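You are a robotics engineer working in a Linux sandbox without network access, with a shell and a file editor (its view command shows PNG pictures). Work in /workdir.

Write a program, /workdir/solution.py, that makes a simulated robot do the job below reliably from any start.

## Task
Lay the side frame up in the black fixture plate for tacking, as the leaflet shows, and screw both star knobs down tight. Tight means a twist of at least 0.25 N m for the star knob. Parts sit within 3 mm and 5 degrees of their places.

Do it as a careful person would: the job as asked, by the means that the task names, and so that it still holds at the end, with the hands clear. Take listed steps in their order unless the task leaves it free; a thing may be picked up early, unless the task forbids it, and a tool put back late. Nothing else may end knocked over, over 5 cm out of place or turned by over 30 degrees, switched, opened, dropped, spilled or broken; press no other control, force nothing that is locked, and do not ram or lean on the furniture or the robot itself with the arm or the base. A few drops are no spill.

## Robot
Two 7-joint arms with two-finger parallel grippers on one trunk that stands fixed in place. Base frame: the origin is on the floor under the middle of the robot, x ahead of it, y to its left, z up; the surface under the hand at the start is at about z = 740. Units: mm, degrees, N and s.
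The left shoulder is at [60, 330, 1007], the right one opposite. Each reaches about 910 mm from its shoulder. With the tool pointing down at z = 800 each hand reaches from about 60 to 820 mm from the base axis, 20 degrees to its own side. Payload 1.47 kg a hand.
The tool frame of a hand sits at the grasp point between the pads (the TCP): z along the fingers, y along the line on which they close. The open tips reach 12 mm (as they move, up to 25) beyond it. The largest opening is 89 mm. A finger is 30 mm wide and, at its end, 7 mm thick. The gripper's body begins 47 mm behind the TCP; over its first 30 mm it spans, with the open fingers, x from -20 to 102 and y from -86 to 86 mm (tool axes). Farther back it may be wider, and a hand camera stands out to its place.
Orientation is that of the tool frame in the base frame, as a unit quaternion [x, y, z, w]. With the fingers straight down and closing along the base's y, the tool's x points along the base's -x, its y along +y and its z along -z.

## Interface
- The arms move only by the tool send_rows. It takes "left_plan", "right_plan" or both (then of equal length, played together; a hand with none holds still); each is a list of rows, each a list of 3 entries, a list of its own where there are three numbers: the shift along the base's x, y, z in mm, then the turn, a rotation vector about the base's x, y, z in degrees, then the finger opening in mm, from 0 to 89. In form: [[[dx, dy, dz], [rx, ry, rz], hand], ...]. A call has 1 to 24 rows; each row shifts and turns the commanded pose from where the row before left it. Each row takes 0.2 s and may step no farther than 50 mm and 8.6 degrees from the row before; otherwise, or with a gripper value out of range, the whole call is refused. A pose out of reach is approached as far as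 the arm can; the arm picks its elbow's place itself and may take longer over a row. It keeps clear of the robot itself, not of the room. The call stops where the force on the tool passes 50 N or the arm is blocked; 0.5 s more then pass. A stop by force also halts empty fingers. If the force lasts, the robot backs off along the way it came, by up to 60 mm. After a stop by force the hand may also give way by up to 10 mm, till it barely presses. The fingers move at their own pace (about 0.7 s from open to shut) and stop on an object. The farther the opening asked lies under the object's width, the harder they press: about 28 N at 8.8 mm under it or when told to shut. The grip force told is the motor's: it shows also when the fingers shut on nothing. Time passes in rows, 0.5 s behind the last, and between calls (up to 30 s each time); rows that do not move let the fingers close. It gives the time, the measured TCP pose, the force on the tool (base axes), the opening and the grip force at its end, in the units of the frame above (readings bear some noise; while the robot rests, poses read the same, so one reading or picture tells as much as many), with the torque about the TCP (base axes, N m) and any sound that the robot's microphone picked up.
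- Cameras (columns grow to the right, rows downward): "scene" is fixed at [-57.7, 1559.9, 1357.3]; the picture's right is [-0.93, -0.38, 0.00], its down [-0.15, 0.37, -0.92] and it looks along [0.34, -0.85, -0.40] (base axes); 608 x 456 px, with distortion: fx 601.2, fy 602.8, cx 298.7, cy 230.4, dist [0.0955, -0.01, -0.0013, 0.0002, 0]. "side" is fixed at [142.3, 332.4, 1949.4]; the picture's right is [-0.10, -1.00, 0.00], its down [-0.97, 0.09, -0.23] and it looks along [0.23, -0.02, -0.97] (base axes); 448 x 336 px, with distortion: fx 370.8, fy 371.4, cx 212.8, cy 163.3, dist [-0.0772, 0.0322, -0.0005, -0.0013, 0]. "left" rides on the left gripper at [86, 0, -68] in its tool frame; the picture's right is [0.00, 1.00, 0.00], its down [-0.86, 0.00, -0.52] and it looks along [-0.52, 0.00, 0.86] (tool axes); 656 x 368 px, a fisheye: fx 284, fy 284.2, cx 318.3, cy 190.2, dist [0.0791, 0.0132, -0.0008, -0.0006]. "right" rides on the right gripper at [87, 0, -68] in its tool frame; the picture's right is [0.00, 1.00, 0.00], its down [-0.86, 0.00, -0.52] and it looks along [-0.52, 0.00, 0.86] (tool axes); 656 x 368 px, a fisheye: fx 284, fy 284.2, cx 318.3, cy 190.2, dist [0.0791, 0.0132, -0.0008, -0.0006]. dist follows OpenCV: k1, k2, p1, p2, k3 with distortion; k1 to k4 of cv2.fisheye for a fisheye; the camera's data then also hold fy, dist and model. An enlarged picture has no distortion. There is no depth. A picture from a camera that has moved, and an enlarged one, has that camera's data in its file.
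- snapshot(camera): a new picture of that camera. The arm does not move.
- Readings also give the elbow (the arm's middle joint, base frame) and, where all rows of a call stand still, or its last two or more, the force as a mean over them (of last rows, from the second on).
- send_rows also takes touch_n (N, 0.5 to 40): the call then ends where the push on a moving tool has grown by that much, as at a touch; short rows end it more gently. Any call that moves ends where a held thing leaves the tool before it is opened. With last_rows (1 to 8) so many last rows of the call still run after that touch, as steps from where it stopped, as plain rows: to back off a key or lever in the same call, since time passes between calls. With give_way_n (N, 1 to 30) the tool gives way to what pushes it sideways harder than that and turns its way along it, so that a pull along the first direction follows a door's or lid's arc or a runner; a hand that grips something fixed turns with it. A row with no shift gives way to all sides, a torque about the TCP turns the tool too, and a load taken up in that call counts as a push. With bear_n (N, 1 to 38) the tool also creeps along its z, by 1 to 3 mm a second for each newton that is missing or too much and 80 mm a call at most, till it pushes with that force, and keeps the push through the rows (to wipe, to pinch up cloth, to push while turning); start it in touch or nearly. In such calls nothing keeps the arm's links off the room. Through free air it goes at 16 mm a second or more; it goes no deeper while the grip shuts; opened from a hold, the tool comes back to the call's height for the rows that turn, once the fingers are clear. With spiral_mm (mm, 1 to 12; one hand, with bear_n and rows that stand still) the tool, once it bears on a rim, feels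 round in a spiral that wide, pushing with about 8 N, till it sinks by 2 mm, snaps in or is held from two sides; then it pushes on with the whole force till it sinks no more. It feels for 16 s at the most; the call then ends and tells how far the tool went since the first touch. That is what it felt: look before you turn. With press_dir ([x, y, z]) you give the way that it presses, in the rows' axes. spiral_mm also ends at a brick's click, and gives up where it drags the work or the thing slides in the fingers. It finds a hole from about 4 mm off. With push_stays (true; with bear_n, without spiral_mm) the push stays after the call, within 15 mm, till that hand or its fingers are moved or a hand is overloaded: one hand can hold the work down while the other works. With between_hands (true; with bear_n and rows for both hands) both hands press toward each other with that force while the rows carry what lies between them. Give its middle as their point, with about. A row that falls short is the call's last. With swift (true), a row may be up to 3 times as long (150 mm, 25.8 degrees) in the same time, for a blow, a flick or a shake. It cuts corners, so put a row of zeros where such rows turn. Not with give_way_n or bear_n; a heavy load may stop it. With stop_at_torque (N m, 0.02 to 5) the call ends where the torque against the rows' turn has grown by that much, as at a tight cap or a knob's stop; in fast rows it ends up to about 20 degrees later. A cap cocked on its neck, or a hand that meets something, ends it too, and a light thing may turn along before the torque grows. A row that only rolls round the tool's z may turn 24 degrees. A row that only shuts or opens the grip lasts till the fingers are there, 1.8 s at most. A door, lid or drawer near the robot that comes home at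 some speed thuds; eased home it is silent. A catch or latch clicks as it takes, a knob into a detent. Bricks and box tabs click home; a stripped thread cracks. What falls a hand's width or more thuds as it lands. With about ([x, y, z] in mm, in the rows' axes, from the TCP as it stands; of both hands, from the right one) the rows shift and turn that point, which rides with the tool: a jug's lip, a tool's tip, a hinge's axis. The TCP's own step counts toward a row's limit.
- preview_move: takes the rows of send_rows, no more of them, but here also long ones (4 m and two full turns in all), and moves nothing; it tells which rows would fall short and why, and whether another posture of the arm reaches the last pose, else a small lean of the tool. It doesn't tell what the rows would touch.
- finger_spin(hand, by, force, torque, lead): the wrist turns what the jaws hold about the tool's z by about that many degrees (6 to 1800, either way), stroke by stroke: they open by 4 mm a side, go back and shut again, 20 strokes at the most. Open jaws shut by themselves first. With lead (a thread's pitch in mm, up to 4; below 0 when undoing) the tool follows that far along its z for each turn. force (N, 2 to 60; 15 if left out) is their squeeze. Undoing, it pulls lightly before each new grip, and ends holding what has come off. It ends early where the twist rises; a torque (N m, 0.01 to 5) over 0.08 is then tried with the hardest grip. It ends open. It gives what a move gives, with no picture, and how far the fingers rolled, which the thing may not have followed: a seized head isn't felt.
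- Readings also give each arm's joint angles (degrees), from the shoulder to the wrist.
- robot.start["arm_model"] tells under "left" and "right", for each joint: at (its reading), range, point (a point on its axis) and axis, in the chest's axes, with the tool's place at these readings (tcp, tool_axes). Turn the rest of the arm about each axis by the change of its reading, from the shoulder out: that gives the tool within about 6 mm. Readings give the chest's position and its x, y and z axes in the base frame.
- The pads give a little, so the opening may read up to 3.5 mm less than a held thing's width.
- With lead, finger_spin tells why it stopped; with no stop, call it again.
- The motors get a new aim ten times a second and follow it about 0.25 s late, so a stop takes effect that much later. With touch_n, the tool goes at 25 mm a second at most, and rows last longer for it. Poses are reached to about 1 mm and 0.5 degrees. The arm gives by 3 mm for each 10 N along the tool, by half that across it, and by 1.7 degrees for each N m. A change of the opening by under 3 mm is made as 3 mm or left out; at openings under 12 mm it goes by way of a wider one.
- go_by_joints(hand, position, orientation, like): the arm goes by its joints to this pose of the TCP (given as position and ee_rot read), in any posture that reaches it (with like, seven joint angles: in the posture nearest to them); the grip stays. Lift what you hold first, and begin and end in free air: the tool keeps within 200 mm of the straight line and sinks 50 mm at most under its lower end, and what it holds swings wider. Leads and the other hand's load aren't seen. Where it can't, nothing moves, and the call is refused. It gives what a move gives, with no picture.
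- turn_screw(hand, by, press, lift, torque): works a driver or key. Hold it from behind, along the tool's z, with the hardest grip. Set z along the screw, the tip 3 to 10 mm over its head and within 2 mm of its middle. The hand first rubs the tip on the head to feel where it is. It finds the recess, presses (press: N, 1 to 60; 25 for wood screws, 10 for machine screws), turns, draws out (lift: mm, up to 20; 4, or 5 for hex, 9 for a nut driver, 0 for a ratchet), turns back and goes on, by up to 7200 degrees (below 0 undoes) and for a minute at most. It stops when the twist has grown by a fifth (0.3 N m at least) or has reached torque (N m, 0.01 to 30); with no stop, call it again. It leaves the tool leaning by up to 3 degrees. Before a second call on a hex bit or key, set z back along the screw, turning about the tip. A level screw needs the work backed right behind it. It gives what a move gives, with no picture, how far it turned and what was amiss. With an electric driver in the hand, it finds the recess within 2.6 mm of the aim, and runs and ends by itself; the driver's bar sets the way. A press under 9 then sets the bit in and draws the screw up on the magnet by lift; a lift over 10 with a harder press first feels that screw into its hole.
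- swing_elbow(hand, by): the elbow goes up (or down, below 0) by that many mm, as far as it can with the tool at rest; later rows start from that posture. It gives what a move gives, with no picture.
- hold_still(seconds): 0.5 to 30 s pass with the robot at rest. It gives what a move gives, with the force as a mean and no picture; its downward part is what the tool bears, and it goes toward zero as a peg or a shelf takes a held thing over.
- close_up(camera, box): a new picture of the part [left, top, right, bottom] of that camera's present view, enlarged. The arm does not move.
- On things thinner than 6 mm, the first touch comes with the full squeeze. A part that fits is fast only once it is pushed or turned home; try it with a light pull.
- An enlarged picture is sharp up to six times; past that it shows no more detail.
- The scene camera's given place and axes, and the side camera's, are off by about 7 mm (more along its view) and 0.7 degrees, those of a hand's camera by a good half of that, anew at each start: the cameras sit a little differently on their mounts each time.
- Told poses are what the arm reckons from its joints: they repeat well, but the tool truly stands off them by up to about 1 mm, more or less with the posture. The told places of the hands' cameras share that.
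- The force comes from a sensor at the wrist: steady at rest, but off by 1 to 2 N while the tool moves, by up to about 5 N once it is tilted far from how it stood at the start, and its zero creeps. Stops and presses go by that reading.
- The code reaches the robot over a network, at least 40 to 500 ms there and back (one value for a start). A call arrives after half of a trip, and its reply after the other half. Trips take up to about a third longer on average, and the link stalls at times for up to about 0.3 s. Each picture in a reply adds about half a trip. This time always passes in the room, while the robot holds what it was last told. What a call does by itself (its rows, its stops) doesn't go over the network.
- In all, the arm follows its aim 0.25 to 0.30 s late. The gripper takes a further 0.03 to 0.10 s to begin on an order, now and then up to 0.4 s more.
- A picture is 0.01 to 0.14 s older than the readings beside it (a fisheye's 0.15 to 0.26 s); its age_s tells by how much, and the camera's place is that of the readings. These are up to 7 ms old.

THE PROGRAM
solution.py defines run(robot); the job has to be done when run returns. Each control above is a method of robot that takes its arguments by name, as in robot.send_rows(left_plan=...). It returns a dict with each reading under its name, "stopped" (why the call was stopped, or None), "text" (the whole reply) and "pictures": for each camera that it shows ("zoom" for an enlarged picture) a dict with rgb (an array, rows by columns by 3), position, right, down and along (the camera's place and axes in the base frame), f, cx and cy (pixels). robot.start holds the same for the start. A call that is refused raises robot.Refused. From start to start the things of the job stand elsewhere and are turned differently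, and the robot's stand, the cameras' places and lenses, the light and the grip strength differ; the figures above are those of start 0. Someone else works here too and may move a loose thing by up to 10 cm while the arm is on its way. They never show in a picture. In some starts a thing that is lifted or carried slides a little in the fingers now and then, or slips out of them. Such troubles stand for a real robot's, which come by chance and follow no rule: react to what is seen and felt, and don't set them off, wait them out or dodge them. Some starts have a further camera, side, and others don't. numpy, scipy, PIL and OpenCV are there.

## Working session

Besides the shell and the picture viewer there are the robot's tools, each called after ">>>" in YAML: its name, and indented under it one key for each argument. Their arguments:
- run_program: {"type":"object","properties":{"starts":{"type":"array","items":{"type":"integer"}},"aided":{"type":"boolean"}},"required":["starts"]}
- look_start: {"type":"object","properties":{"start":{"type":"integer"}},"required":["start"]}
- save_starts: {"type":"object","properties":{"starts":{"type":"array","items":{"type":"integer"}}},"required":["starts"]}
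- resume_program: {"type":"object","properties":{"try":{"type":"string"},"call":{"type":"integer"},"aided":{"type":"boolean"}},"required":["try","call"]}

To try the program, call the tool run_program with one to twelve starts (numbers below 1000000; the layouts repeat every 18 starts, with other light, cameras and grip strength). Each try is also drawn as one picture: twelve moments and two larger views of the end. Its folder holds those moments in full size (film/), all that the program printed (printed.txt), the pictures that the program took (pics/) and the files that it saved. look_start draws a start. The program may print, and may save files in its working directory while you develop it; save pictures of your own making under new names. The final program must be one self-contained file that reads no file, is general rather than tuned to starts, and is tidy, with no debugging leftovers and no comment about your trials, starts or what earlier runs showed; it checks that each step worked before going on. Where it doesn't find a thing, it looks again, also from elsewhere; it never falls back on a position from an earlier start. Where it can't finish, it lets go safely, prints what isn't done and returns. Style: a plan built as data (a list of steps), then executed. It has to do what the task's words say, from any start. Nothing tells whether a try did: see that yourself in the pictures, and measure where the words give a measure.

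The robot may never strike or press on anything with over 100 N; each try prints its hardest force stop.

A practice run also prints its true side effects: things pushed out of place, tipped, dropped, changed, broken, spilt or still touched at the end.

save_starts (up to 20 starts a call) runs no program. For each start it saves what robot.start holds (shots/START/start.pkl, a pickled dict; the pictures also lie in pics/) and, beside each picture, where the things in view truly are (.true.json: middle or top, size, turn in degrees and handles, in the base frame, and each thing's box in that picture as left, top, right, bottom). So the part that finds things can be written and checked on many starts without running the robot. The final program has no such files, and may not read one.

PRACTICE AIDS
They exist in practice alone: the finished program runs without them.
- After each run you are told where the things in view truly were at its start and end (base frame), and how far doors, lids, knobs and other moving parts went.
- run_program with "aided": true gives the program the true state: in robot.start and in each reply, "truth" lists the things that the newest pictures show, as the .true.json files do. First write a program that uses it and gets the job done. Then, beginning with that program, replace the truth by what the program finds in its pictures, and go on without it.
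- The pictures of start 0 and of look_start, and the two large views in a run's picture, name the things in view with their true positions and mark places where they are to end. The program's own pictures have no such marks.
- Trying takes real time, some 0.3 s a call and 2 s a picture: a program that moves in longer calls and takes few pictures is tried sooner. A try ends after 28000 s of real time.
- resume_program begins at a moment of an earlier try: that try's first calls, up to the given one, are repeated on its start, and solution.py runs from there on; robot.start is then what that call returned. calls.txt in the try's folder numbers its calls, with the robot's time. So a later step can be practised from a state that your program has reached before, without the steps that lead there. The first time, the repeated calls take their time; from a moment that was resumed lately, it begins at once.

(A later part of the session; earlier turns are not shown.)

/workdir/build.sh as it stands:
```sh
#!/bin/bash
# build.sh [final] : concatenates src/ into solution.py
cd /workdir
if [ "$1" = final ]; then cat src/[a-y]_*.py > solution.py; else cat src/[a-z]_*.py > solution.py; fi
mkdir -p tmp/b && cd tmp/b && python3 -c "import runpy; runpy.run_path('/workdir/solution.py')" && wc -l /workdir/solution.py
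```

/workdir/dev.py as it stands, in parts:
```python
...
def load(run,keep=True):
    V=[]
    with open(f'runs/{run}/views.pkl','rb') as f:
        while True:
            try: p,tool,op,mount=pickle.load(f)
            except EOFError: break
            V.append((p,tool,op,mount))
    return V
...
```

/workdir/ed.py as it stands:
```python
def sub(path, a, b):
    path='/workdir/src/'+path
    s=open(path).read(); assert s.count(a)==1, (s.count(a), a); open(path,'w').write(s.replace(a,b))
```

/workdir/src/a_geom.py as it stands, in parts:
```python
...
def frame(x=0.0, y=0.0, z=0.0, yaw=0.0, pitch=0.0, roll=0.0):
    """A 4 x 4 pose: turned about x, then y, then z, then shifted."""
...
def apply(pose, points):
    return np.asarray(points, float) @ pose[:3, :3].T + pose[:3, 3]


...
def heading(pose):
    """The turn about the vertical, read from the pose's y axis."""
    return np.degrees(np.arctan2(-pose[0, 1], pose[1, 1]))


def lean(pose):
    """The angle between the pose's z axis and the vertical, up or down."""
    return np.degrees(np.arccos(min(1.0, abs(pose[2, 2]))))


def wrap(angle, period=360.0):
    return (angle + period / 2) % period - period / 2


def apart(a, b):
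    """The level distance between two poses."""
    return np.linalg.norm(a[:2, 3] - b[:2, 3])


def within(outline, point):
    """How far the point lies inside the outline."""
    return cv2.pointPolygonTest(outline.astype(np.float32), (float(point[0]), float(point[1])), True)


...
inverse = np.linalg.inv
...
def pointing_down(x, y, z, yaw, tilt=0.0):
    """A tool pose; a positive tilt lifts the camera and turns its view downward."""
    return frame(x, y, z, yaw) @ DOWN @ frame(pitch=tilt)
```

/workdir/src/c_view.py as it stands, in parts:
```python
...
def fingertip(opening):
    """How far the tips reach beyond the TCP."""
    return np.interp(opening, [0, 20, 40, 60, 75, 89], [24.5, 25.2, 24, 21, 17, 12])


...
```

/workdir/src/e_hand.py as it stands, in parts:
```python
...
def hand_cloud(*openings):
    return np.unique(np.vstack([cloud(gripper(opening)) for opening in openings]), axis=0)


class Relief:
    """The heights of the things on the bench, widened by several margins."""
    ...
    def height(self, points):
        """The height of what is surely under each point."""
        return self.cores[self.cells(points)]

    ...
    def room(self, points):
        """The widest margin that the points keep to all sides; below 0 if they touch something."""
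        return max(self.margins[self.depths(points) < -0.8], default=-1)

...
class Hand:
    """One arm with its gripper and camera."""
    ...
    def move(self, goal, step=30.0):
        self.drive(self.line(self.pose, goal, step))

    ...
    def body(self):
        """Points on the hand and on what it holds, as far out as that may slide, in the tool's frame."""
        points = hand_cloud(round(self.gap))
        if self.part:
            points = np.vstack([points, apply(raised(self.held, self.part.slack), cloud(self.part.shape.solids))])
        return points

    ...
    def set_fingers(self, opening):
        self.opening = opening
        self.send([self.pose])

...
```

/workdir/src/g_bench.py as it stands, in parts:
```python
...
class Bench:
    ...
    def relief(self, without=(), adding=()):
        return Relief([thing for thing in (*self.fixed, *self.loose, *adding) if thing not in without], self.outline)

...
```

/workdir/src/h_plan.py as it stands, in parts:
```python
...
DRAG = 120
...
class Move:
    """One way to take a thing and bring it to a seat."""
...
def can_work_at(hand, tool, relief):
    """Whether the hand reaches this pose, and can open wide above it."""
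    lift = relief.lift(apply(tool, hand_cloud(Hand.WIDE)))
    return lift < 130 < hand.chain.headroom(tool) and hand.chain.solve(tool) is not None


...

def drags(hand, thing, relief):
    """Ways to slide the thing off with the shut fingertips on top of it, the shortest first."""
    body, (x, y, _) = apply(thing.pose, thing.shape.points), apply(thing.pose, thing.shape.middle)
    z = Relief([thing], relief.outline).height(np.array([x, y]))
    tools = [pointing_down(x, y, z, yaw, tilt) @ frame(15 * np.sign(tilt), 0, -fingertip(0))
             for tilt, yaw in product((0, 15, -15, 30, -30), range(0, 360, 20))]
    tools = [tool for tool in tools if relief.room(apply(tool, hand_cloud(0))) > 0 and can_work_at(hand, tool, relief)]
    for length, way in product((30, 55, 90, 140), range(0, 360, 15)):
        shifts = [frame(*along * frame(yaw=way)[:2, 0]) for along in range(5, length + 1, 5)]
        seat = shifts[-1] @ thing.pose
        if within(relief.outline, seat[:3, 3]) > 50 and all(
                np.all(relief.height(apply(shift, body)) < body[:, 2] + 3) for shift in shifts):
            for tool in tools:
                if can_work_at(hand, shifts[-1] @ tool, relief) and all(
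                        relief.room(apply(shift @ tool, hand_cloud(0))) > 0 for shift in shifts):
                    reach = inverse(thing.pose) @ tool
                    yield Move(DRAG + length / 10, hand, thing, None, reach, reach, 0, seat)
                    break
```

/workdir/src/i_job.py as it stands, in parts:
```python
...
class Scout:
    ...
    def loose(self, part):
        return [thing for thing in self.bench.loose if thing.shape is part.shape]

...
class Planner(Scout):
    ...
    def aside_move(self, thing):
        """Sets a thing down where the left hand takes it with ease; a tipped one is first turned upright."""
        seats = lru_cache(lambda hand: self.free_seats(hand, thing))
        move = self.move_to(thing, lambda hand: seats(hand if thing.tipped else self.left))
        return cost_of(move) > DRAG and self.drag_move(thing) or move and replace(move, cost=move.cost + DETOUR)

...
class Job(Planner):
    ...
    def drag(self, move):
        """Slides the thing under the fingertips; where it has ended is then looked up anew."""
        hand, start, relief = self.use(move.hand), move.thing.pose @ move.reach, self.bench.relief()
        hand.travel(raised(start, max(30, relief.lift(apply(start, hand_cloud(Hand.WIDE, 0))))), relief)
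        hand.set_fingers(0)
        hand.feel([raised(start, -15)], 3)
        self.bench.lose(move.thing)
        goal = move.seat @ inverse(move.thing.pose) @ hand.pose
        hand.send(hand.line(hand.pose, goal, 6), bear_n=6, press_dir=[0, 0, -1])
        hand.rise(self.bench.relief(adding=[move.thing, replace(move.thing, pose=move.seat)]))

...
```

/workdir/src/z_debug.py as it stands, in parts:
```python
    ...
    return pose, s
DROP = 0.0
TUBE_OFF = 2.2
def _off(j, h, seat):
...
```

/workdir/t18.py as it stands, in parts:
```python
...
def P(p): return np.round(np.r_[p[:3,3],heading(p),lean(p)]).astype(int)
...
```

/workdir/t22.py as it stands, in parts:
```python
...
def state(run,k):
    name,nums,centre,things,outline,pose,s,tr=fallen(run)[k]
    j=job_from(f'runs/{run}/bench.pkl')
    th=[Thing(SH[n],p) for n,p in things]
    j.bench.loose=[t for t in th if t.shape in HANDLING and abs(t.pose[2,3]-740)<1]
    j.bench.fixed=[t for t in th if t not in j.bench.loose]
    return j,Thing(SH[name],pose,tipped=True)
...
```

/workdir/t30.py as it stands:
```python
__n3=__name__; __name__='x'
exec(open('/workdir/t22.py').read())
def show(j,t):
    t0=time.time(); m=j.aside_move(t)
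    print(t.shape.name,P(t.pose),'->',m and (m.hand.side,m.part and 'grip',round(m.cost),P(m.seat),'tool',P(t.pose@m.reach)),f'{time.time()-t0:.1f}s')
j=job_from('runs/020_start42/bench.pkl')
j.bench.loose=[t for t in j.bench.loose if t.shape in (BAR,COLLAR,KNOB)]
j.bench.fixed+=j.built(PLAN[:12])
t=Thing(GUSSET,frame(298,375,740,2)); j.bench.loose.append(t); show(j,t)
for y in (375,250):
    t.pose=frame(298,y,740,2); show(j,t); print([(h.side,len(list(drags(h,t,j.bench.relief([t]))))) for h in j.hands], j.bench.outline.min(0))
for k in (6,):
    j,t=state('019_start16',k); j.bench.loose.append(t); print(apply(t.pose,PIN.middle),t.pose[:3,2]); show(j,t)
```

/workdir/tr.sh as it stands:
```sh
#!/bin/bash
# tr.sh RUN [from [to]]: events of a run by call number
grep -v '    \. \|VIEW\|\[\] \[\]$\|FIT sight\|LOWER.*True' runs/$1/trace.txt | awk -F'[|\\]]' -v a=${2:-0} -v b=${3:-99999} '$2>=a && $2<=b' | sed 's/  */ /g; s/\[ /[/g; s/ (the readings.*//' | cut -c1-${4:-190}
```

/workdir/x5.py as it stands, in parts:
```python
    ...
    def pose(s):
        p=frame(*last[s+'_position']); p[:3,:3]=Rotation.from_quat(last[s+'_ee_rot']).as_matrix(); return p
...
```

```bash
cd /workdir && for r in 49 50; do grep -h "DRAG\|RESULT\|FAILED\|ANY\|SPOT\|TROUBLE" runs/021_start$r/trace.txt | sed 's/  */ /g; s/\[ /[/g' | cut -c1-170; done
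```

```text
[88|48] DRAG gusset right [392.2 220.1 740. 178.2 0. ] to [344.6 247.6 740. 178.2 0. ] tool [389.4 220.2 767.5 0. 0. ]
[133|65] RESULT [344.6 247.6 740. 178.2 0. ] [345.7 248.3 740. 178.4 0. ] {}
[133|65] DRAG gusset left [515. 548.7 740. -128. 0. ] to [487.5 596.3 740. -128. 0. ] tool [513.2 545.7 771.7 80. 30. ]
[180|86] RESULT [487.5 596.3 740. -128. 0. ] [488. 597.9 740. -127.6 0. ] {}
[180|86] DRAG collar left [364.8 426.5 740. -0. 0. ] to [350.5 479.6 740. -0. 0. ] tool [364.8 426.5 776.5 60. 0. ]
[218|103] RESULT [350.5 479.6 740. -0. 0. ] [352.1 479.4 740. -0. 0. ] {}
[218|103] DRAG clamp bar right [454.9 -209.8 740. -3.5 0. ] to [427.4 -257.4 740. -3.5 0. ] tool [454.9 -209.8 778.5 40. 0. ]
[260|122] RESULT [427.4 -257.4 740. -3.5 0. ] [524.6 -255.9 740. -0.2 0. ] {}
[260|122] DRAG star knob right [526.5 21.3 740. 15. 0. ] to [478.8 -6.2 740. 15. 0. ] tool [526.5 21.3 788.5 60. 0. ]
[294|137] RESULT [478.8 -6.2 740. 15. 0. ] [478.1 -5.4 740. 17. 0. ] {}
[345|164] SPOT pin [33, 34, 35] [470.9 -93.1 755. ]
[362|176] ANY pin [36, 37, 38, 39] spot [470.9 -93.1 755. ] sure 0.46 mid [453.71 -90.58 749.05] z [-0.99 0.08 -0.13] truth locating pin [453.0, -91.0, 749.0] 97
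[87|48] DRAG gusset right [381.6 103.8 740. -158.8 0. ] to [354.1 56.1 740. -158.8 0. ] tool [378.9 102.8 767.5 -0. 0. ]
[131|64] RESULT [354.1 56.1 740. -158.8 0. ] [358.1 58.5 740. -158.8 0. ] {}
[131|64] DRAG gusset left [402.2 326.7 740. 131.7 0. ] to [402.2 381.7 740. 131.7 0. ] tool [399.9 328.1 771.7 60. 30. ]
[175|83] RESULT [402.2 381.7 740. 131.7 0. ] [403. 380.9 740. 131.8 0. ] {}
[175|83] DRAG collar left [369.1 270.9 740. -0. 0. ] to [383.4 324. 740. -0. 0. ] tool [369.1 270.9 776.5 40. 0. ]
[211|100] RESULT [383.4 324. 740. -0. 0. ] [383.9 322.4 740. -0. 0. ] {}
[211|100] DRAG clamp bar right [581.3 -225.3 740. -87.2 0. ] to [581.3 -280.3 740. -87.2 0. ] tool [581.3 -225.3 778.5 40. 0. ]
[254|119] RESULT [581.3 -280.3 740. -87.2 0. ] [583. -280.1 740. -88.2 0. ] {}
[254|119] DRAG star knob right [362.8 -222.5 740. 5.6 0. ] to [362.8 -277.5 740. 5.6 0. ] tool [362.8 -222.5 788.5 60. 0. ]
[290|136] RESULT [362.8 -277.5 740. 5.6 0. ] [367.6 -278.3 740. 4.5 0. ] {}
[338|163] SPOT pin [33, 34, 35] [345.8 -231.1 755. ]
[357|177] ANY pin [36, 37, 38, 39] spot [345.8 -231.1 755. ] sure 0.47 mid [330.4 -240.82 748.24] z [-0.87 -0.49 -0.1 ] truth locating pin [329.0, -241.0, 749.0] 97
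[357|177] DRAG pin right [366.8 -220.3 752.6 31.2 84.1] to [394.3 -172.7 752.6 31.2 84.1] tool [330.4 -240.8 779.3 60. 0. ]
[401|193] SPOT pin [40, 41, 42] [358.4 -228.82 755. ]
[420|207] ANY pin [43, 44, 45, 46] spot [358.4 -228.82 755. ] sure 0.47 mid [339.39 -236.1 748.41] z [-0.95 -0.3 -0.11] truth locating pin [337.0, -236.0, 749.0] 97
[420|207] RESULT [394.3 -172.7 752.6 31.2 84.1] [379.2 -223.5 752.9 -160.4 83.8] {}
[420|207] DRAG pin right [379.2 -223.5 752.9 -160.4 83.8] to [406.7 -175.8 752.9 -160.4 83.8] tool [339.4 -236.1 779.6 60. 0. ]
[467|225] SPOT pin [47, 48, 49] [367.39 -224.1 765. ]
[483|237] ANY pin [50, 51, 52, 53] spot [367.39 -224.1 765. ] sure 0.46 mid [350.71 -226.39 748.47] z [-0.98 -0.19 -0.1 ] truth locating pin [348.0, -226.0, 749.0] 97
[483|237] RESULT [406.7 -175.8 752.9 -160.4 83.8] [391.7 -218.2 752.7 31. 84.2] {}
```

```bash
cd /workdir && cat > tmp/e1.py <<'EOF'
import sys; sys.path.insert(0,'/workdir')
from ed import sub
s=open('/workdir/src/h_plan.py').read()
s=s[:s.index('def drags(')]+'''def drags(hand, thing, relief, opening=6):
    """Ways to slide the thing off with the fingertips on top of it, the shortest first."""
    body, (x, y, _) = apply(thing.pose, thing.shape.points), apply(thing.pose, thing.shape.middle)
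    z = Relief([thing], relief.outline).height(np.array([x, y]))

    def is_free(tool):
        return relief.room(apply(tool, hand_cloud(opening))) >= 0

    tools = [pointing_down(x, y, z, yaw, tilt) @ frame(15 * np.sign(tilt), 0, -fingertip(opening))
             for tilt, yaw in product((0, 15, -15, 30, -30), range(0, 360, 15))]
    tools = [tool for tool in tools if is_free(tool) and can_work_at(hand, tool, relief)]
    for length, way in product((30, 55, 90, 140), range(0, 360, 15)):
        shifts = [frame(*along * frame(yaw=way)[:2, 0]) for along in range(5, length + 1, 5)]
        seat = shifts[-1] @ thing.pose
        if within(relief.outline, seat[:3, 3]) > 50 and all(
                np.all(relief.height(apply(shift, body)) < body[:, 2] + 3) for shift in shifts):
            for tool in sorted(tools, key=lambda tool: abs(wrap(heading(tool) - way, 180)) + lean(tool)):
                if all(is_free(shift @ tool) for shift in shifts) and can_work_at(hand, shifts[-1] @ tool, relief):
                    reach = inverse(thing.pose) @ tool
                    yield Move(DRAG + length / 10, hand, thing, None, reach, reach, opening, seat)
                    break
'''
open('/workdir/src/h_plan.py','w').write(s)
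sub('i_job.py','''hand_cloud(Hand.WIDE, 0))))), relief)
        hand.set_fingers(0)''','''hand_cloud(Hand.WIDE, move.opening))))), relief)
        hand.set_fingers(move.opening)''')
EOF
python3 tmp/e1.py; cat > t31.py <<'EOF'
__n3=__name__; __name__='x'
exec(open('/workdir/t22.py').read())
j,t=state('021_start49',0); j.bench.loose.append(t); rel=j.bench.relief([t])
print([(x.shape.name,P(x.pose)) for x in j.bench.loose if apart(x.pose,t.pose)<160])
for h in j.hands: print(h.side,[(round(m.cost),P(m.seat)[:2]) for m in drags(h,t,rel)][:8])
m=j.aside_move(t); print(m and (m.cost,m.part and m.part.width,P(t.pose@m.reach),P(m.seat)))
EOF
python3 t31.py; python3 t30.py
```

```text
[('cross tube', array([392, -45, 740,  -3,   0])), ('cross tube', array([404,  38, 740,  12,   0])), ('cross tube', array([ 395, -123,  740,    8,    0])), ('clamp bar', array([580, -31, 740,  90,   0])), ('star knob', array([478,  -5, 740,  17,   0])), ('pin', array([495, -94, 755, 144,  82]))]
left [(123, array([525, -94])), (123, array([524, -86])), (123, array([521, -79])), (126, array([550, -94])), (126, array([548, -80]))]
right [(123, array([525, -94])), (123, array([524, -86])), (123, array([521, -79])), (126, array([550, -94])), (126, array([548, -80]))]
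(np.float64(81.2552682013314), 22, array([484, -92, 769, 175,   4]), array([ 400,  175,  755, -120,   83]))
gusset [298 375 740   2   0] -> ('left', None, 128, array([270, 423, 740,   2,   0]), 'tool', array([301, 375, 772, 120,  30])) 5.2s
gusset [298 375 740   2   0] -> ('left', None, 128, array([270, 423, 740,   2,   0]), 'tool', array([301, 375, 772, 120,  30])) 5.1s
[('left', 20), ('right', 30)] [ 184. -460.]
gusset [298 250 740   2   0] -> ('left', None, 126, array([243, 250, 740,   2,   0]), 'tool', array([ 301,  251,  772, -105,   30])) 6.1s
[('left', 29), ('right', 35)] [ 184. -460.]
[593.5   -4.85 752.68] [ 0.11  0.99 -0.02]
pin [ 589  -47  754 -102   89] -> ('left', None, 191, array([ 589, -137,  754, -102,   89]), 'tool', array([594,  -5, 783,   0,   0])) 24.0s
```

```bash
cd /workdir && sed -i 's/^DROP = 0.0/DROP = 0.25/; s/^TUBE_OFF = 2.2/TUBE_OFF = 0/' src/z_debug.py && ./build.sh
```

```text
1932 /workdir/solution.py
```

>>> run_program:
  starts: [42,51,55,57,62,43]
  aided: true

```text
start 42: the program ran to its end; ended at 1511 s after 750 calls; force stops 0; side effects: none; picture: runs/022_start42/film.png
truly, at the start (base frame, mm): locating pin middle [589.0, 113.0, 782.0], turned -92.0 degrees; corner gusset middle [265.0, 488.0, 751.0], turned -33.0 degrees; locating pin middle [411.0, -275.0, 782.0], turned 119.0 degrees; corner gusset middle [391.0, 506.0, 751.0], turned -74.0 degrees; locating pin middle [554.0, 26.0, 782.0], turned 60.0 degrees; corner gusset middle [584.0, 496.0, 751.0], turned 178.0 degrees; locating pin middle [580.0, -233.0, 782.0], turned 95.0 degrees; corner gusset middle [279.0, 247.0, 751.0], turned -131.0 degrees; short cross tube middle [282.0, -7.0, 760.0], turned -5.0 degrees; short cross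 tube middle [314.0, -129.0, 760.0], turned 9.0 degrees; short cross tube middle [321.0, -226.0, 760.0], turned 141.0 degrees; drilled rail middle [402.0, 603.0, 760.0], turned 1.0 degrees; clamp bar middle [423.0, -88.0, 747.0], turned -95.0 degrees; thrust collar middle [486.0, 520.0, 746.0], turned 107.0 degrees; drilled rail middle [446.0, 785.0, 760.0], turned 139.0 degrees; clamp bar middle [469.0, -86.0, 747.0], turned -90.0 degrees
truly, at the end (base frame, mm): locating pin middle [375.0, 390.0, 789.0], turned -62.0 degrees; corner gusset middle [395.0, 370.0, 824.0], turned 90.0 degrees; locating pin middle [535.0, 390.0, 789.0], turned 177.0 degrees; corner gusset middle [516.0, 370.0, 824.0], turned 0.0 degrees; locating pin middle [535.0, 110.0, 789.0], turned 59.0 degrees; corner gusset middle [516.0, 130.0, 824.0], turned -90.0 degrees; locating pin middle [374.0, 110.0, 789.0], turned 105.0 degrees; corner gusset middle [395.0, 130.0, 824.0], turned 180.0 degrees; short cross tube middle [455.0, 250.0, 793.0], turned 0.0 degrees; short cross tube middle [454.0, 110.0, 793.0], turned 0.0 degrees; short cross tube middle [455.0, 390.0, 793.0], turned 180.0 degrees; drilled rail middle [536.0, 251.0, 793.0], turned -90.0 degrees; clamp bar middle [455.0, 188.0, 820.0], turned 0.0 degrees; thrust collar middle [454.0, 312.0, 833.0], turned 78.0 degrees; drilled rail middle [374.0, 250.0, 793.0], turned 90.0 degrees; clamp bar middle [455.0, 312.0, 820.0], turned 0.0 degrees
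pin (-80, -140): the pin slipped out of the fingers
gusset (80, -140): the gusset was dropped for a test
collar (0, 62): the fingers did not shut on the collar

start 51: the program ran to its end; ended at 1393 s after 568 calls; force stops 0; side effects: none; picture: runs/022_start51/film.png
truly, at the start (base frame, mm): locating pin middle [737.0, 22.0, 782.0], turned 85.0 degrees; corner gusset middle [437.0, 550.0, 751.0], turned -81.0 degrees; locating pin middle [746.0, 143.0, 782.0], turned 16.0 degrees; corner gusset middle [574.0, 493.0, 751.0], turned -87.0 degrees; locating pin middle [465.0, -237.0, 782.0], turned 46.0 degrees; corner gusset middle [716.0, 472.0, 751.0], turned 12.0 degrees; locating pin middle [798.0, -54.0, 782.0], turned 174.0 degrees; corner gusset middle [442.0, 253.0, 751.0], turned 120.0 degrees; short cross tube middle [596.0, -272.0, 760.0], turned 29.0 degrees; short cross tube middle [438.0, -93.0, 760.0], turned 3.0 degrees; short cross tube middle [476.0, -160.0, 760.0], turned 5.0 degrees; drilled rail middle [661.0, 617.0, 760.0], turned 3.0 degrees; clamp bar middle [574.0, -46.0, 747.0], turned -94.0 degrees; thrust collar middle [461.0, 136.0, 746.0], turned -139.0 degrees; drilled rail middle [582.0, 738.0, 760.0], turned 167.0 degrees; clamp bar middle [633.0, -61.0, 747.0], turned -89.0 degrees
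truly, at the end (base frame, mm): locating pin middle [525.0, 390.0, 789.0], turned 114.0 degrees; corner gusset middle [437.0, 550.0, 751.0], turned -81.0 degrees; locating pin middle [685.0, 110.0, 789.0], turned 15.0 degrees; corner gusset middle [574.0, 493.0, 751.0], turned -87.0 degrees; locating pin middle [685.0, 390.0, 789.0], turned 105.0 degrees; corner gusset middle [716.0, 472.0, 751.0], turned 12.0 degrees; locating pin middle [525.0, 110.0, 789.0], turned -31.0 degrees; corner gusset middle [442.0, 253.0, 751.0], turned 120.0 degrees; short cross tube middle [596.0, -272.0, 760.0], turned 29.0 degrees; short cross tube middle [438.0, -93.0, 760.0], turned 3.0 degrees; short cross tube middle [476.0, -160.0, 760.0], turned 5.0 degrees; drilled rail middle [686.0, 249.0, 793.0], turned -90.0 degrees; clamp bar middle [574.0, -46.0, 747.0], turned -94.0 degrees; thrust collar middle [461.0, 136.0, 746.0], turned -139.0 degrees; drilled rail middle [604.0, 476.0, 793.0], turned 103.0 degrees; clamp bar middle [633.0, -61.0, 747.0], turned -89.0 degrees
pin (-80, -140): the pin was dropped for a test
rail (-80, 0): the rail was dropped for a test
Stopped: too many tries at the rail (-80, 0). Not done: rail (-80, 0), cross tube (0, 140), cross tube (0, 0), cross tube (0, -140), gusset (80, 140), gusset (80, -140), gusset (-80, 140), gusset (-80, -140), clamp bar (0, 62), clamp bar (0, -62), collar (0, 62), collar (0, -62), star knob (0, 62), star knob (0, -62)

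start 55: the program ran to its end; ended at 1748 s after 851 calls; force stops 0; side effects: none; picture: runs/022_start55/film.png
truly, at the start (base frame, mm): locating pin middle [612.0, -160.0, 782.0], turned -148.0 degrees; corner gusset middle [286.0, 495.0, 751.0], turned -87.0 degrees; locating pin middle [578.0, 17.0, 782.0], turned -173.0 degrees; corner gusset middle [400.0, 518.0, 751.0], turned -90.0 degrees; locating pin middle [650.0, -12.0, 782.0], turned -23.0 degrees; corner gusset middle [536.0, 498.0, 751.0], turned 110.0 degrees; locating pin middle [300.0, -110.0, 782.0], turned 85.0 degrees; corner gusset middle [296.0, 267.0, 751.0], turned 168.0 degrees; short cross tube middle [295.0, -4.0, 760.0], turned -169.0 degrees; short cross tube middle [387.0, -306.0, 760.0], turned -157.0 degrees; short cross tube middle [407.0, -222.0, 760.0], turned -179.0 degrees; drilled rail middle [394.0, 619.0, 760.0], turned -1.0 degrees; clamp bar middle [407.0, -82.0, 747.0], turned -94.0 degrees; thrust collar middle [205.0, 340.0, 746.0], turned -19.0 degrees; drilled rail middle [396.0, 724.0, 760.0], turned -16.0 degrees; clamp bar middle [471.0, -62.0, 747.0], turned -80.0 degrees
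truly, at the end (base frame, mm): locating pin middle [375.0, 110.0, 789.0], turned -148.0 degrees; corner gusset middle [516.0, 130.0, 824.0], turned -90.0 degrees; locating pin middle [535.0, 110.0, 789.0], turned -172.0 degrees; corner gusset middle [516.0, 371.0, 824.0], turned 0.0 degrees; locating pin middle [535.0, 390.0, 789.0], turned 9.0 degrees; corner gusset middle [396.0, 370.0, 824.0], turned 90.0 degrees; locating pin middle [375.0, 390.0, 789.0], turned 96.0 degrees; corner gusset middle [394.0, 130.0, 824.0], turned -180.0 degrees; short cross tube middle [456.0, 390.0, 793.0], turned -180.0 degrees; short cross tube middle [456.0, 109.0, 793.0], turned -180.0 degrees; short cross tube middle [455.0, 250.0, 793.0], turned -180.0 degrees; drilled rail middle [536.0, 250.0, 793.0], turned -90.0 degrees; clamp bar middle [456.0, 188.0, 820.0], turned 0.0 degrees; thrust collar middle [456.0, 188.0, 833.0], turned -3.0 degrees; drilled rail middle [375.0, 250.0, 793.0], turned -90.0 degrees; clamp bar middle [456.0, 312.0, 820.0], turned 0.0 degrees
pin (-80, 140): the pin was dropped for a test
rail (80, 0): the rail was dropped for a test
rail (80, 0): the rail is no longer where it was
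cross tube (0, 140): the cross tube was dropped for a test
gusset (80, 140): the gusset was dropped for a test
clamp bar (0, 62): the clamp bar was dropped for a test
star knob (0, 62): the star knob was dropped for a test

start 57: the program ran to its end; ended at 1587 s after 752 calls; force stops 0; side effects: none; picture: runs/022_start57/film.png
truly, at the start (base frame, mm): locating pin middle [510.0, -71.0, 782.0], turned 91.0 degrees; corner gusset middle [387.0, 535.0, 751.0], turned -93.0 degrees; locating pin middle [767.0, -118.0, 782.0], turned -139.0 degrees; corner gusset middle [490.0, 491.0, 751.0], turned -86.0 degrees; locating pin middle [703.0, 38.0, 782.0], turned -73.0 degrees; corner gusset middle [619.0, 504.0, 751.0], turned 155.0 degrees; locating pin middle [625.0, -221.0, 782.0], turned 130.0 degrees; corner gusset middle [358.0, 243.0, 751.0], turned -135.0 degrees; short cross tube middle [368.0, -16.0, 760.0], turned 0.0 degrees; short cross tube middle [415.0, -80.0, 760.0], turned 0.0 degrees; short cross tube middle [467.0, -141.0, 760.0], turned 2.0 degrees; drilled rail middle [505.0, 610.0, 760.0], turned 0.0 degrees; clamp bar middle [528.0, 33.0, 747.0], turned 178.0 degrees; thrust collar middle [342.0, 344.0, 746.0], turned -85.0 degrees; drilled rail middle [539.0, 732.0, 760.0], turned 10.0 degrees; clamp bar middle [572.0, -80.0, 747.0], turned -90.0 degrees
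truly, at the end (base frame, mm): locating pin middle [635.0, 390.0, 789.0], turned 135.0 degrees; corner gusset middle [616.0, 371.0, 824.0], turned 0.0 degrees; locating pin middle [475.0, 110.0, 789.0], turned -105.0 degrees; corner gusset middle [496.0, 130.0, 824.0], turned 180.0 degrees; locating pin middle [635.0, 110.0, 789.0], turned -73.0 degrees; corner gusset middle [496.0, 370.0, 824.0], turned 90.0 degrees; locating pin middle [475.0, 390.0, 789.0], turned -135.0 degrees; corner gusset middle [616.0, 130.0, 824.0], turned -90.0 degrees; short cross tube middle [556.0, 110.0, 793.0], turned 0.0 degrees; short cross tube middle [556.0, 250.0, 793.0], turned -1.0 degrees; short cross tube middle [555.0, 390.0, 793.0], turned 0.0 degrees; drilled rail middle [475.0, 249.0, 793.0], turned -90.0 degrees; clamp bar middle [556.0, 188.0, 820.0], turned -180.0 degrees; thrust collar middle [555.0, 312.0, 833.0], turned -85.0 degrees; drilled rail middle [636.0, 250.0, 793.0], turned -90.0 degrees; clamp bar middle [556.0, 311.0, 820.0], turned 0.0 degrees
cross tube (0, 140): the cross tube slipped out of the fingers
gusset (-80, 140): the gusset was dropped for a test
gusset (-80, -140): the gusset was dropped for a test
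gusset (-80, -140): no gusset can be taken

start 62: the program ran to its end; ended at 1579 s after 799 calls; force stops 0; side effects: none; picture: runs/022_start62/film.png
truly, at the start (base frame, mm): locating pin middle [656.0, -193.0, 782.0], turned -115.0 degrees; corner gusset middle [381.0, 414.0, 751.0], turned -111.0 degrees; locating pin middle [569.0, -50.0, 782.0], turned -14.0 degrees; corner gusset middle [491.0, 460.0, 751.0], turned -93.0 degrees; locating pin middle [616.0, -18.0, 782.0], turned 52.0 degrees; corner gusset middle [602.0, 454.0, 751.0], turned -83.0 degrees; locating pin middle [691.0, 22.0, 782.0], turned -54.0 degrees; corner gusset middle [358.0, 194.0, 751.0], turned -48.0 degrees; short cross tube middle [391.0, -47.0, 760.0], turned 27.0 degrees; short cross tube middle [398.0, -163.0, 760.0], turned -15.0 degrees; short cross tube middle [424.0, -254.0, 760.0], turned 19.0 degrees; drilled rail middle [505.0, 560.0, 760.0], turned 0.0 degrees; clamp bar middle [522.0, -111.0, 747.0], turned -89.0 degrees; thrust collar middle [386.0, 284.0, 746.0], turned 95.0 degrees; drilled rail middle [471.0, 738.0, 760.0], turned -43.0 degrees; clamp bar middle [675.0, -264.0, 747.0], turned 11.0 degrees
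truly, at the end (base frame, mm): locating pin middle [475.0, 61.0, 789.0], turned -82.0 degrees; corner gusset middle [616.0, 81.0, 824.0], turned -90.0 degrees; locating pin middle [635.0, 61.0, 789.0], turned 1.0 degrees; corner gusset middle [494.0, 320.0, 824.0], turned 90.0 degrees; locating pin middle [635.0, 340.0, 789.0], turned 80.0 degrees; corner gusset middle [495.0, 80.0, 824.0], turned 180.0 degrees; locating pin middle [475.0, 340.0, 789.0], turned -21.0 degrees; corner gusset middle [615.0, 320.0, 824.0], turned 0.0 degrees; short cross tube middle [556.0, 61.0, 793.0], turned 0.0 degrees; short cross tube middle [555.0, 340.0, 793.0], turned 0.0 degrees; short cross tube middle [555.0, 200.0, 793.0], turned 0.0 degrees; drilled rail middle [636.0, 201.0, 793.0], turned -90.0 degrees; clamp bar middle [554.0, 262.0, 820.0], turned 0.0 degrees; thrust collar middle [556.0, 138.0, 833.0], turned -73.0 degrees; drilled rail middle [475.0, 201.0, 793.0], turned -90.0 degrees; clamp bar middle [556.0, 137.0, 820.0], turned 0.0 degrees
cross tube (0, 140): the cross tube was dropped for a test
cross tube (0, -140): the fingers did not shut on the cross tube
cross tube (0, -140): the cross tube was dropped for a test
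collar (0, -62): the collar was dropped for a test
star knob (0, -62): the star knob was dropped for a test

start 43: the program ran to its end; ended at 4395 s after 2144 calls; force stops 0; side effects: fx knob1 on the floor; picture: runs/022_start43/film.png
truly, at the start (base frame, mm): locating pin middle [607.0, -104.0, 782.0], turned -140.0 degrees; corner gusset middle [276.0, 517.0, 751.0], turned 77.0 degrees; locating pin middle [498.0, -71.0, 782.0], turned 20.0 degrees; corner gusset middle [380.0, 529.0, 751.0], turned -91.0 degrees; locating pin middle [230.0, -216.0, 782.0], turned 137.0 degrees; corner gusset middle [557.0, 497.0, 751.0], turned -142.0 degrees; locating pin middle [473.0, -174.0, 782.0], turned -130.0 degrees; corner gusset middle [266.0, 259.0, 751.0], turned 2.0 degrees; short cross tube middle [323.0, -20.0, 760.0], turned 6.0 degrees; short cross tube middle [281.0, -146.0, 760.0], turned 9.0 degrees; short cross tube middle [374.0, -271.0, 760.0], turned 167.0 degrees; drilled rail middle [398.0, 608.0, 760.0], turned 0.0 degrees; clamp bar middle [419.0, -64.0, 747.0], turned -93.0 degrees; thrust collar middle [227.0, 400.0, 746.0], turned 128.0 degrees; drilled rail middle [448.0, 726.0, 760.0], turned -1.0 degrees; clamp bar middle [622.0, 34.0, 747.0], turned -91.0 degrees
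truly, at the end (base frame, mm): locating pin middle [375.0, 110.0, 789.0], turned -136.0 degrees; corner gusset middle [516.0, 371.0, 824.0], turned 0.0 degrees; locating pin middle [535.0, 110.0, 789.0], turned 40.0 degrees; corner gusset middle [396.0, 371.0, 824.0], turned 90.0 degrees; locating pin middle [535.0, 390.0, 789.0], turned -147.0 degrees; corner gusset middle [515.0, 129.0, 824.0], turned -90.0 degrees; locating pin middle [375.0, 390.0, 789.0], turned -71.0 degrees; corner gusset middle [395.0, 129.0, 824.0], turned 179.0 degrees; short cross tube middle [455.0, 250.0, 793.0], turned 0.0 degrees; short cross tube middle [454.0, 110.0, 793.0], turned 0.0 degrees; short cross tube middle [455.0, 390.0, 793.0], turned -179.0 degrees; drilled rail middle [535.0, 251.0, 793.0], turned -90.0 degrees; clamp bar middle [455.0, 313.0, 820.0], turned 0.0 degrees; thrust collar middle [455.0, 188.0, 833.0], turned 99.0 degrees; drilled rail middle [375.0, 250.0, 793.0], turned -90.0 degrees; clamp bar middle [455.0, 188.0, 820.0], turned 0.0 degrees
cross tube (0, -140): the cross tube was dropped for a test
gusset (80, -140): the gusset was dropped for a test
star knob (0, 62): the star knob was dropped for a test
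star knob (0, 62): the fingers did not shut on the star knob
star knob (0, 62): the fingers did not shut on the star knob
star knob (0, 62): the fingers did not shut on the star knob
star knob (0, 62): the fingers did not shut on the star knob
star knob (0, 62): the fingers did not shut on the star knob
star knob (0, 62): the fingers did not shut on the star knob
star knob (0, 62): the fingers did not shut on the star knob
star knob (0, 62): the fingers did not shut on the star knob
star knob (0, 62): the fingers did not shut on the star knob
star knob (0, 62): the fingers did not shut on the star knob
star knob (0, 62): the fingers did not shut on the star knob
Stopped: too many tries at the star knob (0, 62). Not done: star knob (0, 62), star knob (0, -62), gusset (80, 140), gusset (80, -140), gusset (-80, 140), gusset (-80, -140)
```

```bash
cd /workdir; ./tr.sh 022_start51 170 600 | grep -v "FIND\|FIT" | cut -c1-175 | head -48
```

```text
[395|183] SPOT pin [34, 35, 36] [438. 55. 755.]
[408|191] ANY pin [37, 38, 39, 40] spot [438. 55. 755.] sure 0.47 mid [429.71 38.47 748.5 ] z [-0.47 -0.88 -0.08] truth locating pin [429.0, 39.0, 749.0] 97
[408|191] MOVE pin left ASIDE 44.2 pick [432.7 45.7 771. -118.4 54.7] 33 put [450. 46.9 772.5 -90. 40. ] 33
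[468|208] MOVE pin left direct 0.1 pick [451.1 26. 802.8 135. 0. ] 21 put [524.6 110.1 809.8 149.9 0. ] 21
[500|226] STEP rail (80, 0)
[507|228] MOVE rail left direct 0.6 pick [661.8 615.9 782. -177.3 0. ] 51 put [684.8 249.8 815. 89.9 0. ] 51
[546|250] STEP rail (-80, 0)
[554|252] MOVE rail left direct 0.7 pick [582.4 736.1 782. 166.5 0. ] 51 put [524.8 250.1 815. 89.9 0. ] 51
[573|264] INJECTED rail [584.6 363. 905.9 111.2 0.1]
[573|264] TROUBLE the rail was dropped for a test
[594|276] SPOT rail [49, 50, 51] [616.6 371. 830. ]
[616|287] STRUCK gusset [595.7 473. 740. 137.4 0. ]
[616|287] ANY rail [52, 53, 54, 55] spot [616.6 371. 830. ] sure 0.47 mid [605.14 474.1 791.7 ] z [-0.02 0.19 0.98] truth drilled rail [604.0, 476.0, 793.0] 93
[616|287] DRAG rail left [605.6 470.2 772.1 -77.3 11.2] to [590.6 496.2 772.1 -77.3 11.2] tool [605.1 474.1 867.2 -60. 0. ]
[658|299] SPOT rail [56, 57, 58] [605.14 474.1 745. ]
[680|310] ANY rail [59, 60, 61, 62] spot [605.14 474.1 745. ] sure 0.49 mid [604.12 474.48 791.48] z [-0.01 0.2 0.98] truth drilled rail [604.0, 476.0, 793.0] 93
[680|310] DRAG rail left [604.4 470.4 771.9 102.6 11.8] to [589.4 496.4 771.9 102.6 11.8] tool [604.1 474.5 868.8 -60. 0. ]
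[723|322] SPOT rail [63, 64, 65] [604.12 474.48 745. ]
[745|333] ANY rail [66, 67, 68, 69] spot [604.12 474.48 745. ] sure 0.49 mid [604.57 474.79 792.83] z [-0.04 0.21 0.98] truth drilled rail [604.0, 476.0, 793.0] 93
[745|333] DRAG rail left [605.4 470.7 773.3 -77.2 12.1] to [590.4 496.7 773.3 -77.2 12.1] tool [604.6 474.8 870.8 -60. 0. ]
[787|345] SPOT rail [70, 71, 72] [604.57 474.79 745. ]
[808|356] ANY rail [73, 74, 75, 76] spot [604.57 474.79 745. ] sure 0.47 mid [603.96 474.53 791.18] z [-0.98 -0.21 0.07] truth drilled rail [604.0, 476.0, 793.0] 93
[808|356] DRAG rail left [623.5 478.7 789.9 -6.1 86.2] to [594.5 486.5 789.9 -6.1 86.2] tool [604. 474.5 868.1 165. 0. ]
[850|368] SPOT rail [77, 78, 79] [603.96 474.53 745. ]
[872|379] ANY rail [80, 81, 82, 83] spot [603.96 474.53 745. ] sure 0.49 mid [604.11 474.47 792.72] z [-0.01 0.21 0.98] truth drilled rail [604.0, 476.0, 793.0] 93
[872|379] DRAG rail left [604.4 470.3 773.1 102.6 11.9] to [589.4 496.3 773.1 102.6 11.9] tool [604.1 474.5 870.2 -60. 0. ]
[912|391] SPOT rail [84, 85, 86] [604.11 474.47 745. ]
[933|402] ANY rail [87, 88, 89, 90] spot [604.11 474.47 745. ] sure 0.49 mid [604.36 474.75 792.18] z [-0.04 0.2 0.98] truth drilled rail [604.0, 476.0, 793.0] 93
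[933|402] DRAG rail left [605.1 470.7 772.6 102.7 11.8] to [590.1 496.7 772.6 102.7 11.8] tool [604.4 474.7 869.4 -60. 0. ]
[971|414] SPOT rail [91, 92, 93] [604.36 474.75 745. ]
[992|425] ANY rail [94, 95, 96, 97] spot [604.36 474.75 745. ] sure 0.49 mid [603.64 475.09 792.73] z [-0.02 0.2 0.98] truth drilled rail [604.0, 476.0, 793.0] 93
[992|425] DRAG rail left [604. 471.1 773.1 -77.4 11.7] to [589. 497. 773.1 -77.4 11.7] tool [603.6 475.1 869.6 -60. 0. ]
[1030|437] SPOT rail [98, 99, 100] [603.64 475.09 745. ]
[1051|448] ANY rail [101, 102, 103, 104] spot [603.64 475.09 745. ] sure 0.49 mid [604.38 474.57 792.27] z [-0.03 0.2 0.98] truth drilled rail [604.0, 476.0, 793.0] 93
[1051|448] DRAG rail left [605. 470.5 772.7 -77.2 11.8] to [590. 496.5 772.7 -77.2 11.8] tool [604.4 474.6 869.5 -60. 0. ]
[1090|460] SPOT rail [105, 106, 107] [604.38 474.57 745. ]
[1112|471] ANY rail [108, 109, 110, 111] spot [604.38 474.57 745. ] sure 0.48 mid [604.23 475.47 792.59] z [-0.04 0.21 0.98] truth drilled rail [604.0, 476.0, 793.0] 93
[1112|471] DRAG rail left [605.1 471.4 773. -77. 12.1] to [590.1 497.3 773. -77. 12.1] tool [604.2 475.5 870.5 -60. 0. ]
[1151|483] SPOT rail [112, 113, 114] [604.23 475.47 745. ]
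[1172|494] ANY rail [115, 116, 117, 118] spot [604.23 475.47 745. ] sure 0.5 mid [603.99 475.16 791.09] z [-0.01 0.21 0.98] truth drilled rail [604.0, 476.0, 793.0] 93
[1172|494] DRAG rail left [604.3 471. 771.5 -77.4 11.9] to [589.3 497. 771.5 -77.4 11.9] tool [604. 475.2 868.5 -60. 0. ]
[1212|506] SPOT rail [119, 120, 121] [603.99 475.16 745. ]
[1233|517] ANY rail [122, 123, 124, 125] spot [603.99 475.16 745. ] sure 0.49 mid [604.27 474.69 791.75] z [-0.02 0.21 0.98] truth drilled rail [604.0, 476.0, 793.0] 93
[1233|517] DRAG rail left [604.7 470.6 772.2 102.6 11.9] to [589.7 496.6 772.2 102.6 11.9] tool [604.3 474.7 869.3 -60. 0. ]
[1273|529] SPOT rail [126, 127, 128] [604.27 474.69 745. ]
[1294|540] ANY rail [129, 130, 131, 132] spot [604.27 474.69 745. ] sure 0.48 mid [604.07 475.12 792.93] z [-0.04 0.2 0.98] truth drilled rail [604.0, 476.0, 793.0] 93
[1294|540] DRAG rail left [604.9 471.1 773.4 102.9 12. ] to [589.9 497. 773.4 102.9 12. ] tool [604.1 475.1 870.4 -60. 0. ]
[1335|552] SPOT rail [133, 134, 135] [604.07 475.12 745. ]
```

```bash
cd /workdir && ./tr.sh 022_start43 640 3000 | grep -v "FIND\|FIT\|SPOT.*None" | cut -c1-165 | sed 's/truth.*//' | head -50; ./tr.sh 022_start57 | grep -B8 -A8 "no gusset can" | grep -v "FIND\|FIT" | cut -c1-175
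```

```text
[1342|661] SHORT [242.6 214.5 1007.4 -108.5 31. ] 16 " arm; short by 9.0 mm and 7.0 degrees)\nright joints allow a turn about the tool's z of: [50.0, -60.0]\nchest p
[1343|662] SHORT [242.6 214.5 1007.4 -108.5 31. ] 15 "er arm; short by 9.0 mm and 7.0 degrees)\nright joints allow a turn about the tool's z of: [50.0, 0.0]\nchest p
[1344|663] SHORT [242.6 214.5 1007.4 -108.5 31. ] 15 "er arm; short by 9.0 mm and 7.0 degrees)\nright joints allow a turn about the tool's z of: [50.0, 0.0]\nchest p
[1344|663] TROUBLE the right hand does not reach
[1344|663] DRIVE the right hand does not reach goal [242.6 214.5 1007.4 -108.5 31. ] n 15 [71.46 -0.1 0. 122.9 -0.01 26.2 0.01]
[1346|664] SHORT [221.9 230.9 1007.4 -148.5 31. ] 24 "arm; short by 12.0 mm and 6.0 degrees)\nright joints allow a turn about the tool's z of: [40.0, -60.0]\nchest p
[1347|665] SHORT [221.9 230.9 1007.4 -148.5 31. ] 24 "r arm; short by 12.0 mm and 6.0 degrees)\nright joints allow a turn about the tool's z of: [40.0, 0.0]\nchest p
[1348|666] SHORT [221.9 230.9 1007.4 -148.5 31. ] 24 "arm; short by 12.0 mm and 6.0 degrees)\nright joints allow a turn about the tool's z of: [40.0, -60.0]\nchest p
[1348|666] TROUBLE the right hand does not reach
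[1348|666] DRIVE the right hand does not reach goal [221.9 230.9 1007.4 -148.5 31. ] n 24 [80.58 6.9 0. 110.21 -32.58 46.32 68.53]
[1468|729] SPOT star knob [135, 136, 137] [709.84 135.57 805. ]
[1498|744] ANY star knob [138, 139, 140, 141] spot [709.84 135.57 805. ] sure 0.35 mid [701.17 181.27 809.24] z [-0.81 -0.03 0.59] 
[1498|744] MOVE star knob left ASIDE 37.2 pick [682.5 180.1 827.3 178.9 44.1] 51 put [453.2 -1.8 777.7 150. 10. ] 51
[1528|752] TROUBLE the fingers did not shut on the star knob
[1548|764] SPOT star knob [142, 143, 144] [690.6 119.4 765. ]
[1577|779] ANY star knob [145, 146, 147, 148] spot [690.6 119.4 765. ] sure 0.36 mid [702.86 181.69 809.97] z [-0.82 -0.08 0.57] 
[1577|779] MOVE star knob left ASIDE 37.8 pick [686. 180. 821.8 3.7 15.5] 51 put [450. -25. 772.6 30. 40. ] 51
[1603|787] TROUBLE the fingers did not shut on the star knob
[1627|800] SPOT star knob [149, 150, 151] [686.4 219.9 755. ]
[1654|815] ANY star knob [152, 153, 154, 155] spot [686.4 219.9 755. ] sure 0.36 mid [699.63 152.2 801.57] z [-0.74 -0.14 0.66] 
[1654|815] MOVE star knob left ASIDE 35.2 pick [686.4 149.6 817.1 10.5 1.4] 51 put [452.8 0. 772.4 -0. 50. ] 51
[1680|822] TROUBLE the fingers did not shut on the star knob
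[1933|953] SHORT [242.6 214.5 1007.4 -108.5 31. ] 16 " arm; short by 9.0 mm and 7.0 degrees)\nright joints allow a turn about the tool's z of: [50.0, -60.0]\nchest p
[1934|954] SHORT [242.6 214.5 1007.4 -108.5 31. ] 15 "er arm; short by 9.0 mm and 7.0 degrees)\nright joints allow a turn about the tool's z of: [50.0, 0.0]\nchest p
[1935|955] SHORT [242.6 214.5 1007.4 -108.5 31. ] 15 "er arm; short by 9.0 mm and 7.0 degrees)\nright joints allow a turn about the tool's z of: [50.0, 0.0]\nchest p
[1935|955] TROUBLE the right hand does not reach
[1935|955] DRIVE the right hand does not reach goal [242.6 214.5 1007.4 -108.5 31. ] n 15 [71.46 -0.1 0. 122.9 -0.01 26.2 0.01]
[1936|956] SHORT [221.9 230.9 1007.4 -148.5 31. ] 24 "arm; short by 12.0 mm and 6.0 degrees)\nright joints allow a turn about the tool's z of: [40.0, -60.0]\nchest p
[1938|957] SHORT [221.9 230.9 1007.4 -148.5 31. ] 24 "arm; short by 11.0 mm and 6.0 degrees)\nright joints allow a turn about the tool's z of: [40.0, -60.0]\nchest p
[1939|958] SHORT [221.9 230.9 1007.4 -148.5 31. ] 24 "arm; short by 12.0 mm and 6.0 degrees)\nright joints allow a turn about the tool's z of: [40.0, -60.0]\nchest p
[1939|958] TROUBLE the right hand does not reach
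[1939|958] DRIVE the right hand does not reach goal [221.9 230.9 1007.4 -148.5 31. ] n 24 [80.58 6.9 0. 110.21 -32.58 46.32 68.53]
[2057|1021] SPOT star knob [207, 208, 209] [709.84 135.57 805. ]
[2084|1032] ANY star knob [210, 211, 212, 213] spot [709.84 135.57 805. ] sure 0.36 mid [704.4 133.15 809.66] z [-0.82 -0.27 0.51] 
[2084|1032] MOVE star knob left ASIDE 48.8 pick [688.1 126.2 831.2 14.3 11.5] 51 put [459.7 0. 778.2 -0. 50. ] 51
[2114|1041] TROUBLE the fingers did not shut on the star knob
[2136|1054] SPOT star knob [214, 215, 216] [680. 345.5 755. ]
[2156|1063] ANY star knob [217, 218, 219, 220] spot [680. 345.5 755. ] sure 0.38 mid [687.36 355.42 805.17] z [-0.9 -0.44 0. ] 
[2156|1063] MOVE star knob left ASIDE 71.7 pick [666.7 348.6 821.3 -153.8 22.3] 51 put [532. 587.8 782.9 -60. 22. ] 51
[2178|1071] TROUBLE the fingers did not shut on the star knob
[2199|1083] SPOT star knob [221, 222, 223] [670.9 320.8 745. ]
[2221|1094] ANY star knob [224, 225, 226, 227] spot [670.9 320.8 745. ] sure 0.38 mid [687.56 350.03 801.25] z [-0.79 -0.08 0.61] 
[2221|1094] MOVE star knob left ASIDE 37.6 pick [667.9 348.1 816.1 -179.2 23.3] 51 put [549.9 499.9 776.7 -150. 30. ] 51
[2242|1100] TROUBLE the fingers did not shut on the star knob
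[2258|1108] SPOT star knob [228, 229, 230] [675.5 248.1 745. ]
[2280|1119] ANY star knob [231, 232, 233, 234] spot [675.5 248.1 745. ] sure 0.37 mid [702.19 192.83 811.03] z [-0.81 0. 0.58] 
[2280|1119] MOVE star knob left ASIDE 39.4 pick [680.4 193. 829. -178.6 24.4] 51 put [451.6 -0.9 780.2 150. 30. ] 51
[2302|1127] TROUBLE the fingers did not shut on the star knob
[2459|1207] SPOT star knob [256, 257, 258] [780. 475.57 985. ]
[2487|1222] ANY star knob [259, 260, 261, 262] spot [780. 475.57 985. ] sure 0.3 mid [761. 425.31 967.33] z [-0.91 0.2 -0.35] 
[887|413] MOVE gusset left direct 2.1 pick [488.2 492.1 770.1 -131. 0. ] 15 put [497.6 132.4 843.1 135. 0. ] 15
[909|422] INJECTED gusset [496.6 133.2 883.2 135. 0.3]
[909|422] TROUBLE the gusset was dropped for a test
[930|433] SPOT gusset [70, 71, 72] [508.6 165.2 810. ]
[949|443] ANY gusset [73, 74, 75, 76] spot [508.6 165.2 810. ] sure 0.35 mid [531.36 157.95 793.12] z [0.34 0.46 0.82] truth corner gusset [540.0, 178.0, 776.0] 0
[949|443] TROUBLE no gusset can be taken
[979|453] SPOT gusset [77, 78, 79] [535.36 157.95 800. ]
[997|463] ANY gusset [80, 81, 82, 83] spot [535.36 157.95 800. ] sure 0.52 mid [521.76 159.02 776.23] z [-0.03 0.01 1. ] truth corner gusset [540.0, 178.0, 776.0] 0
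[997|463] MOVE gusset left ASIDE 35.2 pick [526.1 194.3 804.6 137.2 1.7] 15 put [417.6 -16.7 779.6 120. 0. ] 15
[1041|478] MOVE gusset left direct 1.7 pick [428.4 -35.4 770.1 119.9 0. ] 15 put [497.6 132.4 843.1 135. 0. ] 15
```

```bash
cd /workdir && ./tr.sh 022_start43 560 650 | grep -v "FIND\|FIT" | cut -c1-165 | head; grep -h "INJECTED" -B6 runs/022_start43/trace.txt | tail -8 | sed 's/  */ /g' | cut -c1-150; python3 - <<'EOF'
import pickle,numpy as np
b=pickle.load(open('/workdir/runs/022_start43/bench.pkl','rb')); print(b['outline'].min(0),b['outline'].max(0)); print([(n,p[:2,3].round()) for n,p in b['loose'] if 'knob' in n or 'collar' in n])
EOF
```

```text
[1147|562] SPOT star knob [89, 90, 91] None
[1147|562] SPOT star knob [89, 90, 91] None
[1170|573] SPOT star knob [92, 93, 94] None
[1170|573] SPOT star knob [92, 93, 94] None
[1192|582] SPOT star knob [95, 96, 97] None
[1192|582] SPOT star knob [95, 96, 97] None
[1208|592] SPOT star knob [98, 99, 100] None
[1208|592] SPOT star knob [98, 99, 100] None
[1216|598] SPOT star knob [101, 102, 103] [780. 475.57 985. ]
[1245|613] ANY star knob [104, 105, 106, 107] spot [780. 475.57 985. ] sure 0.29 mid [758.32 436.45 962.44] z [0.91 0.18 -0.38] truth locating pin [535.0, 390.0, 789
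--
[1048|512] . l [258.8 100.1 767.9 144.8 0.5] J [ 90 -6 -43 162 -12 23 22] F [0.2, 0.1, 0.5] M [-0.01, 0.04, 0.0] gap 48.7 
[1049|513] . l [258.8 100.3 767.9 144.8 0.1] J [ 90 -6 -43 163 -11 22 22] F [0.3, 0.2, 0.6] M [-0.02, 0.05, 0.0] gap 48.7 
[1050|514] . l [258.8 100.2 768. 144.8 0.1] J [ 90 -6 -43 163 -11 22 22] F [0.4, 0.4, 1.0] M [-0.03, 0.06, 0.0] gap 38.4 
[1052|515] . l [259. 100.9 782.6 144.8 0.1] J [ 87 -11 -41 162 -16 27 25] F [0.3, -0.1, 0.1] M [0.02, 0.04, -0.01] gap 38.4 
[1056|516] . l [ 311. 193.6 866.8 -146.6 0.1] J [ 59 -33 -32 160 -22 50 79] F [0.2, 0.1, 0.1] M [-0.01, 0.03, 0.0] gap 38.4 
[1059|517] . l [ 375.8 246.9 866.1 -101.2 0.2] J [ 47 -22 -33 154 -16 47 106] F [0.2, 0.0, 0.6] M [0.0, 0.03, 0.0] gap 45.9 
[1059|517] INJECTED star knob [ 375.8 246.9 866.1 -101.2 0.2]
[ 188. -452.] [980. 952.]
[('collar', array([321., 136.])), ('collar', array([227., 401.])), ('star knob', array([285., 382.])), ('star knob', array([258., 101.]))]
```

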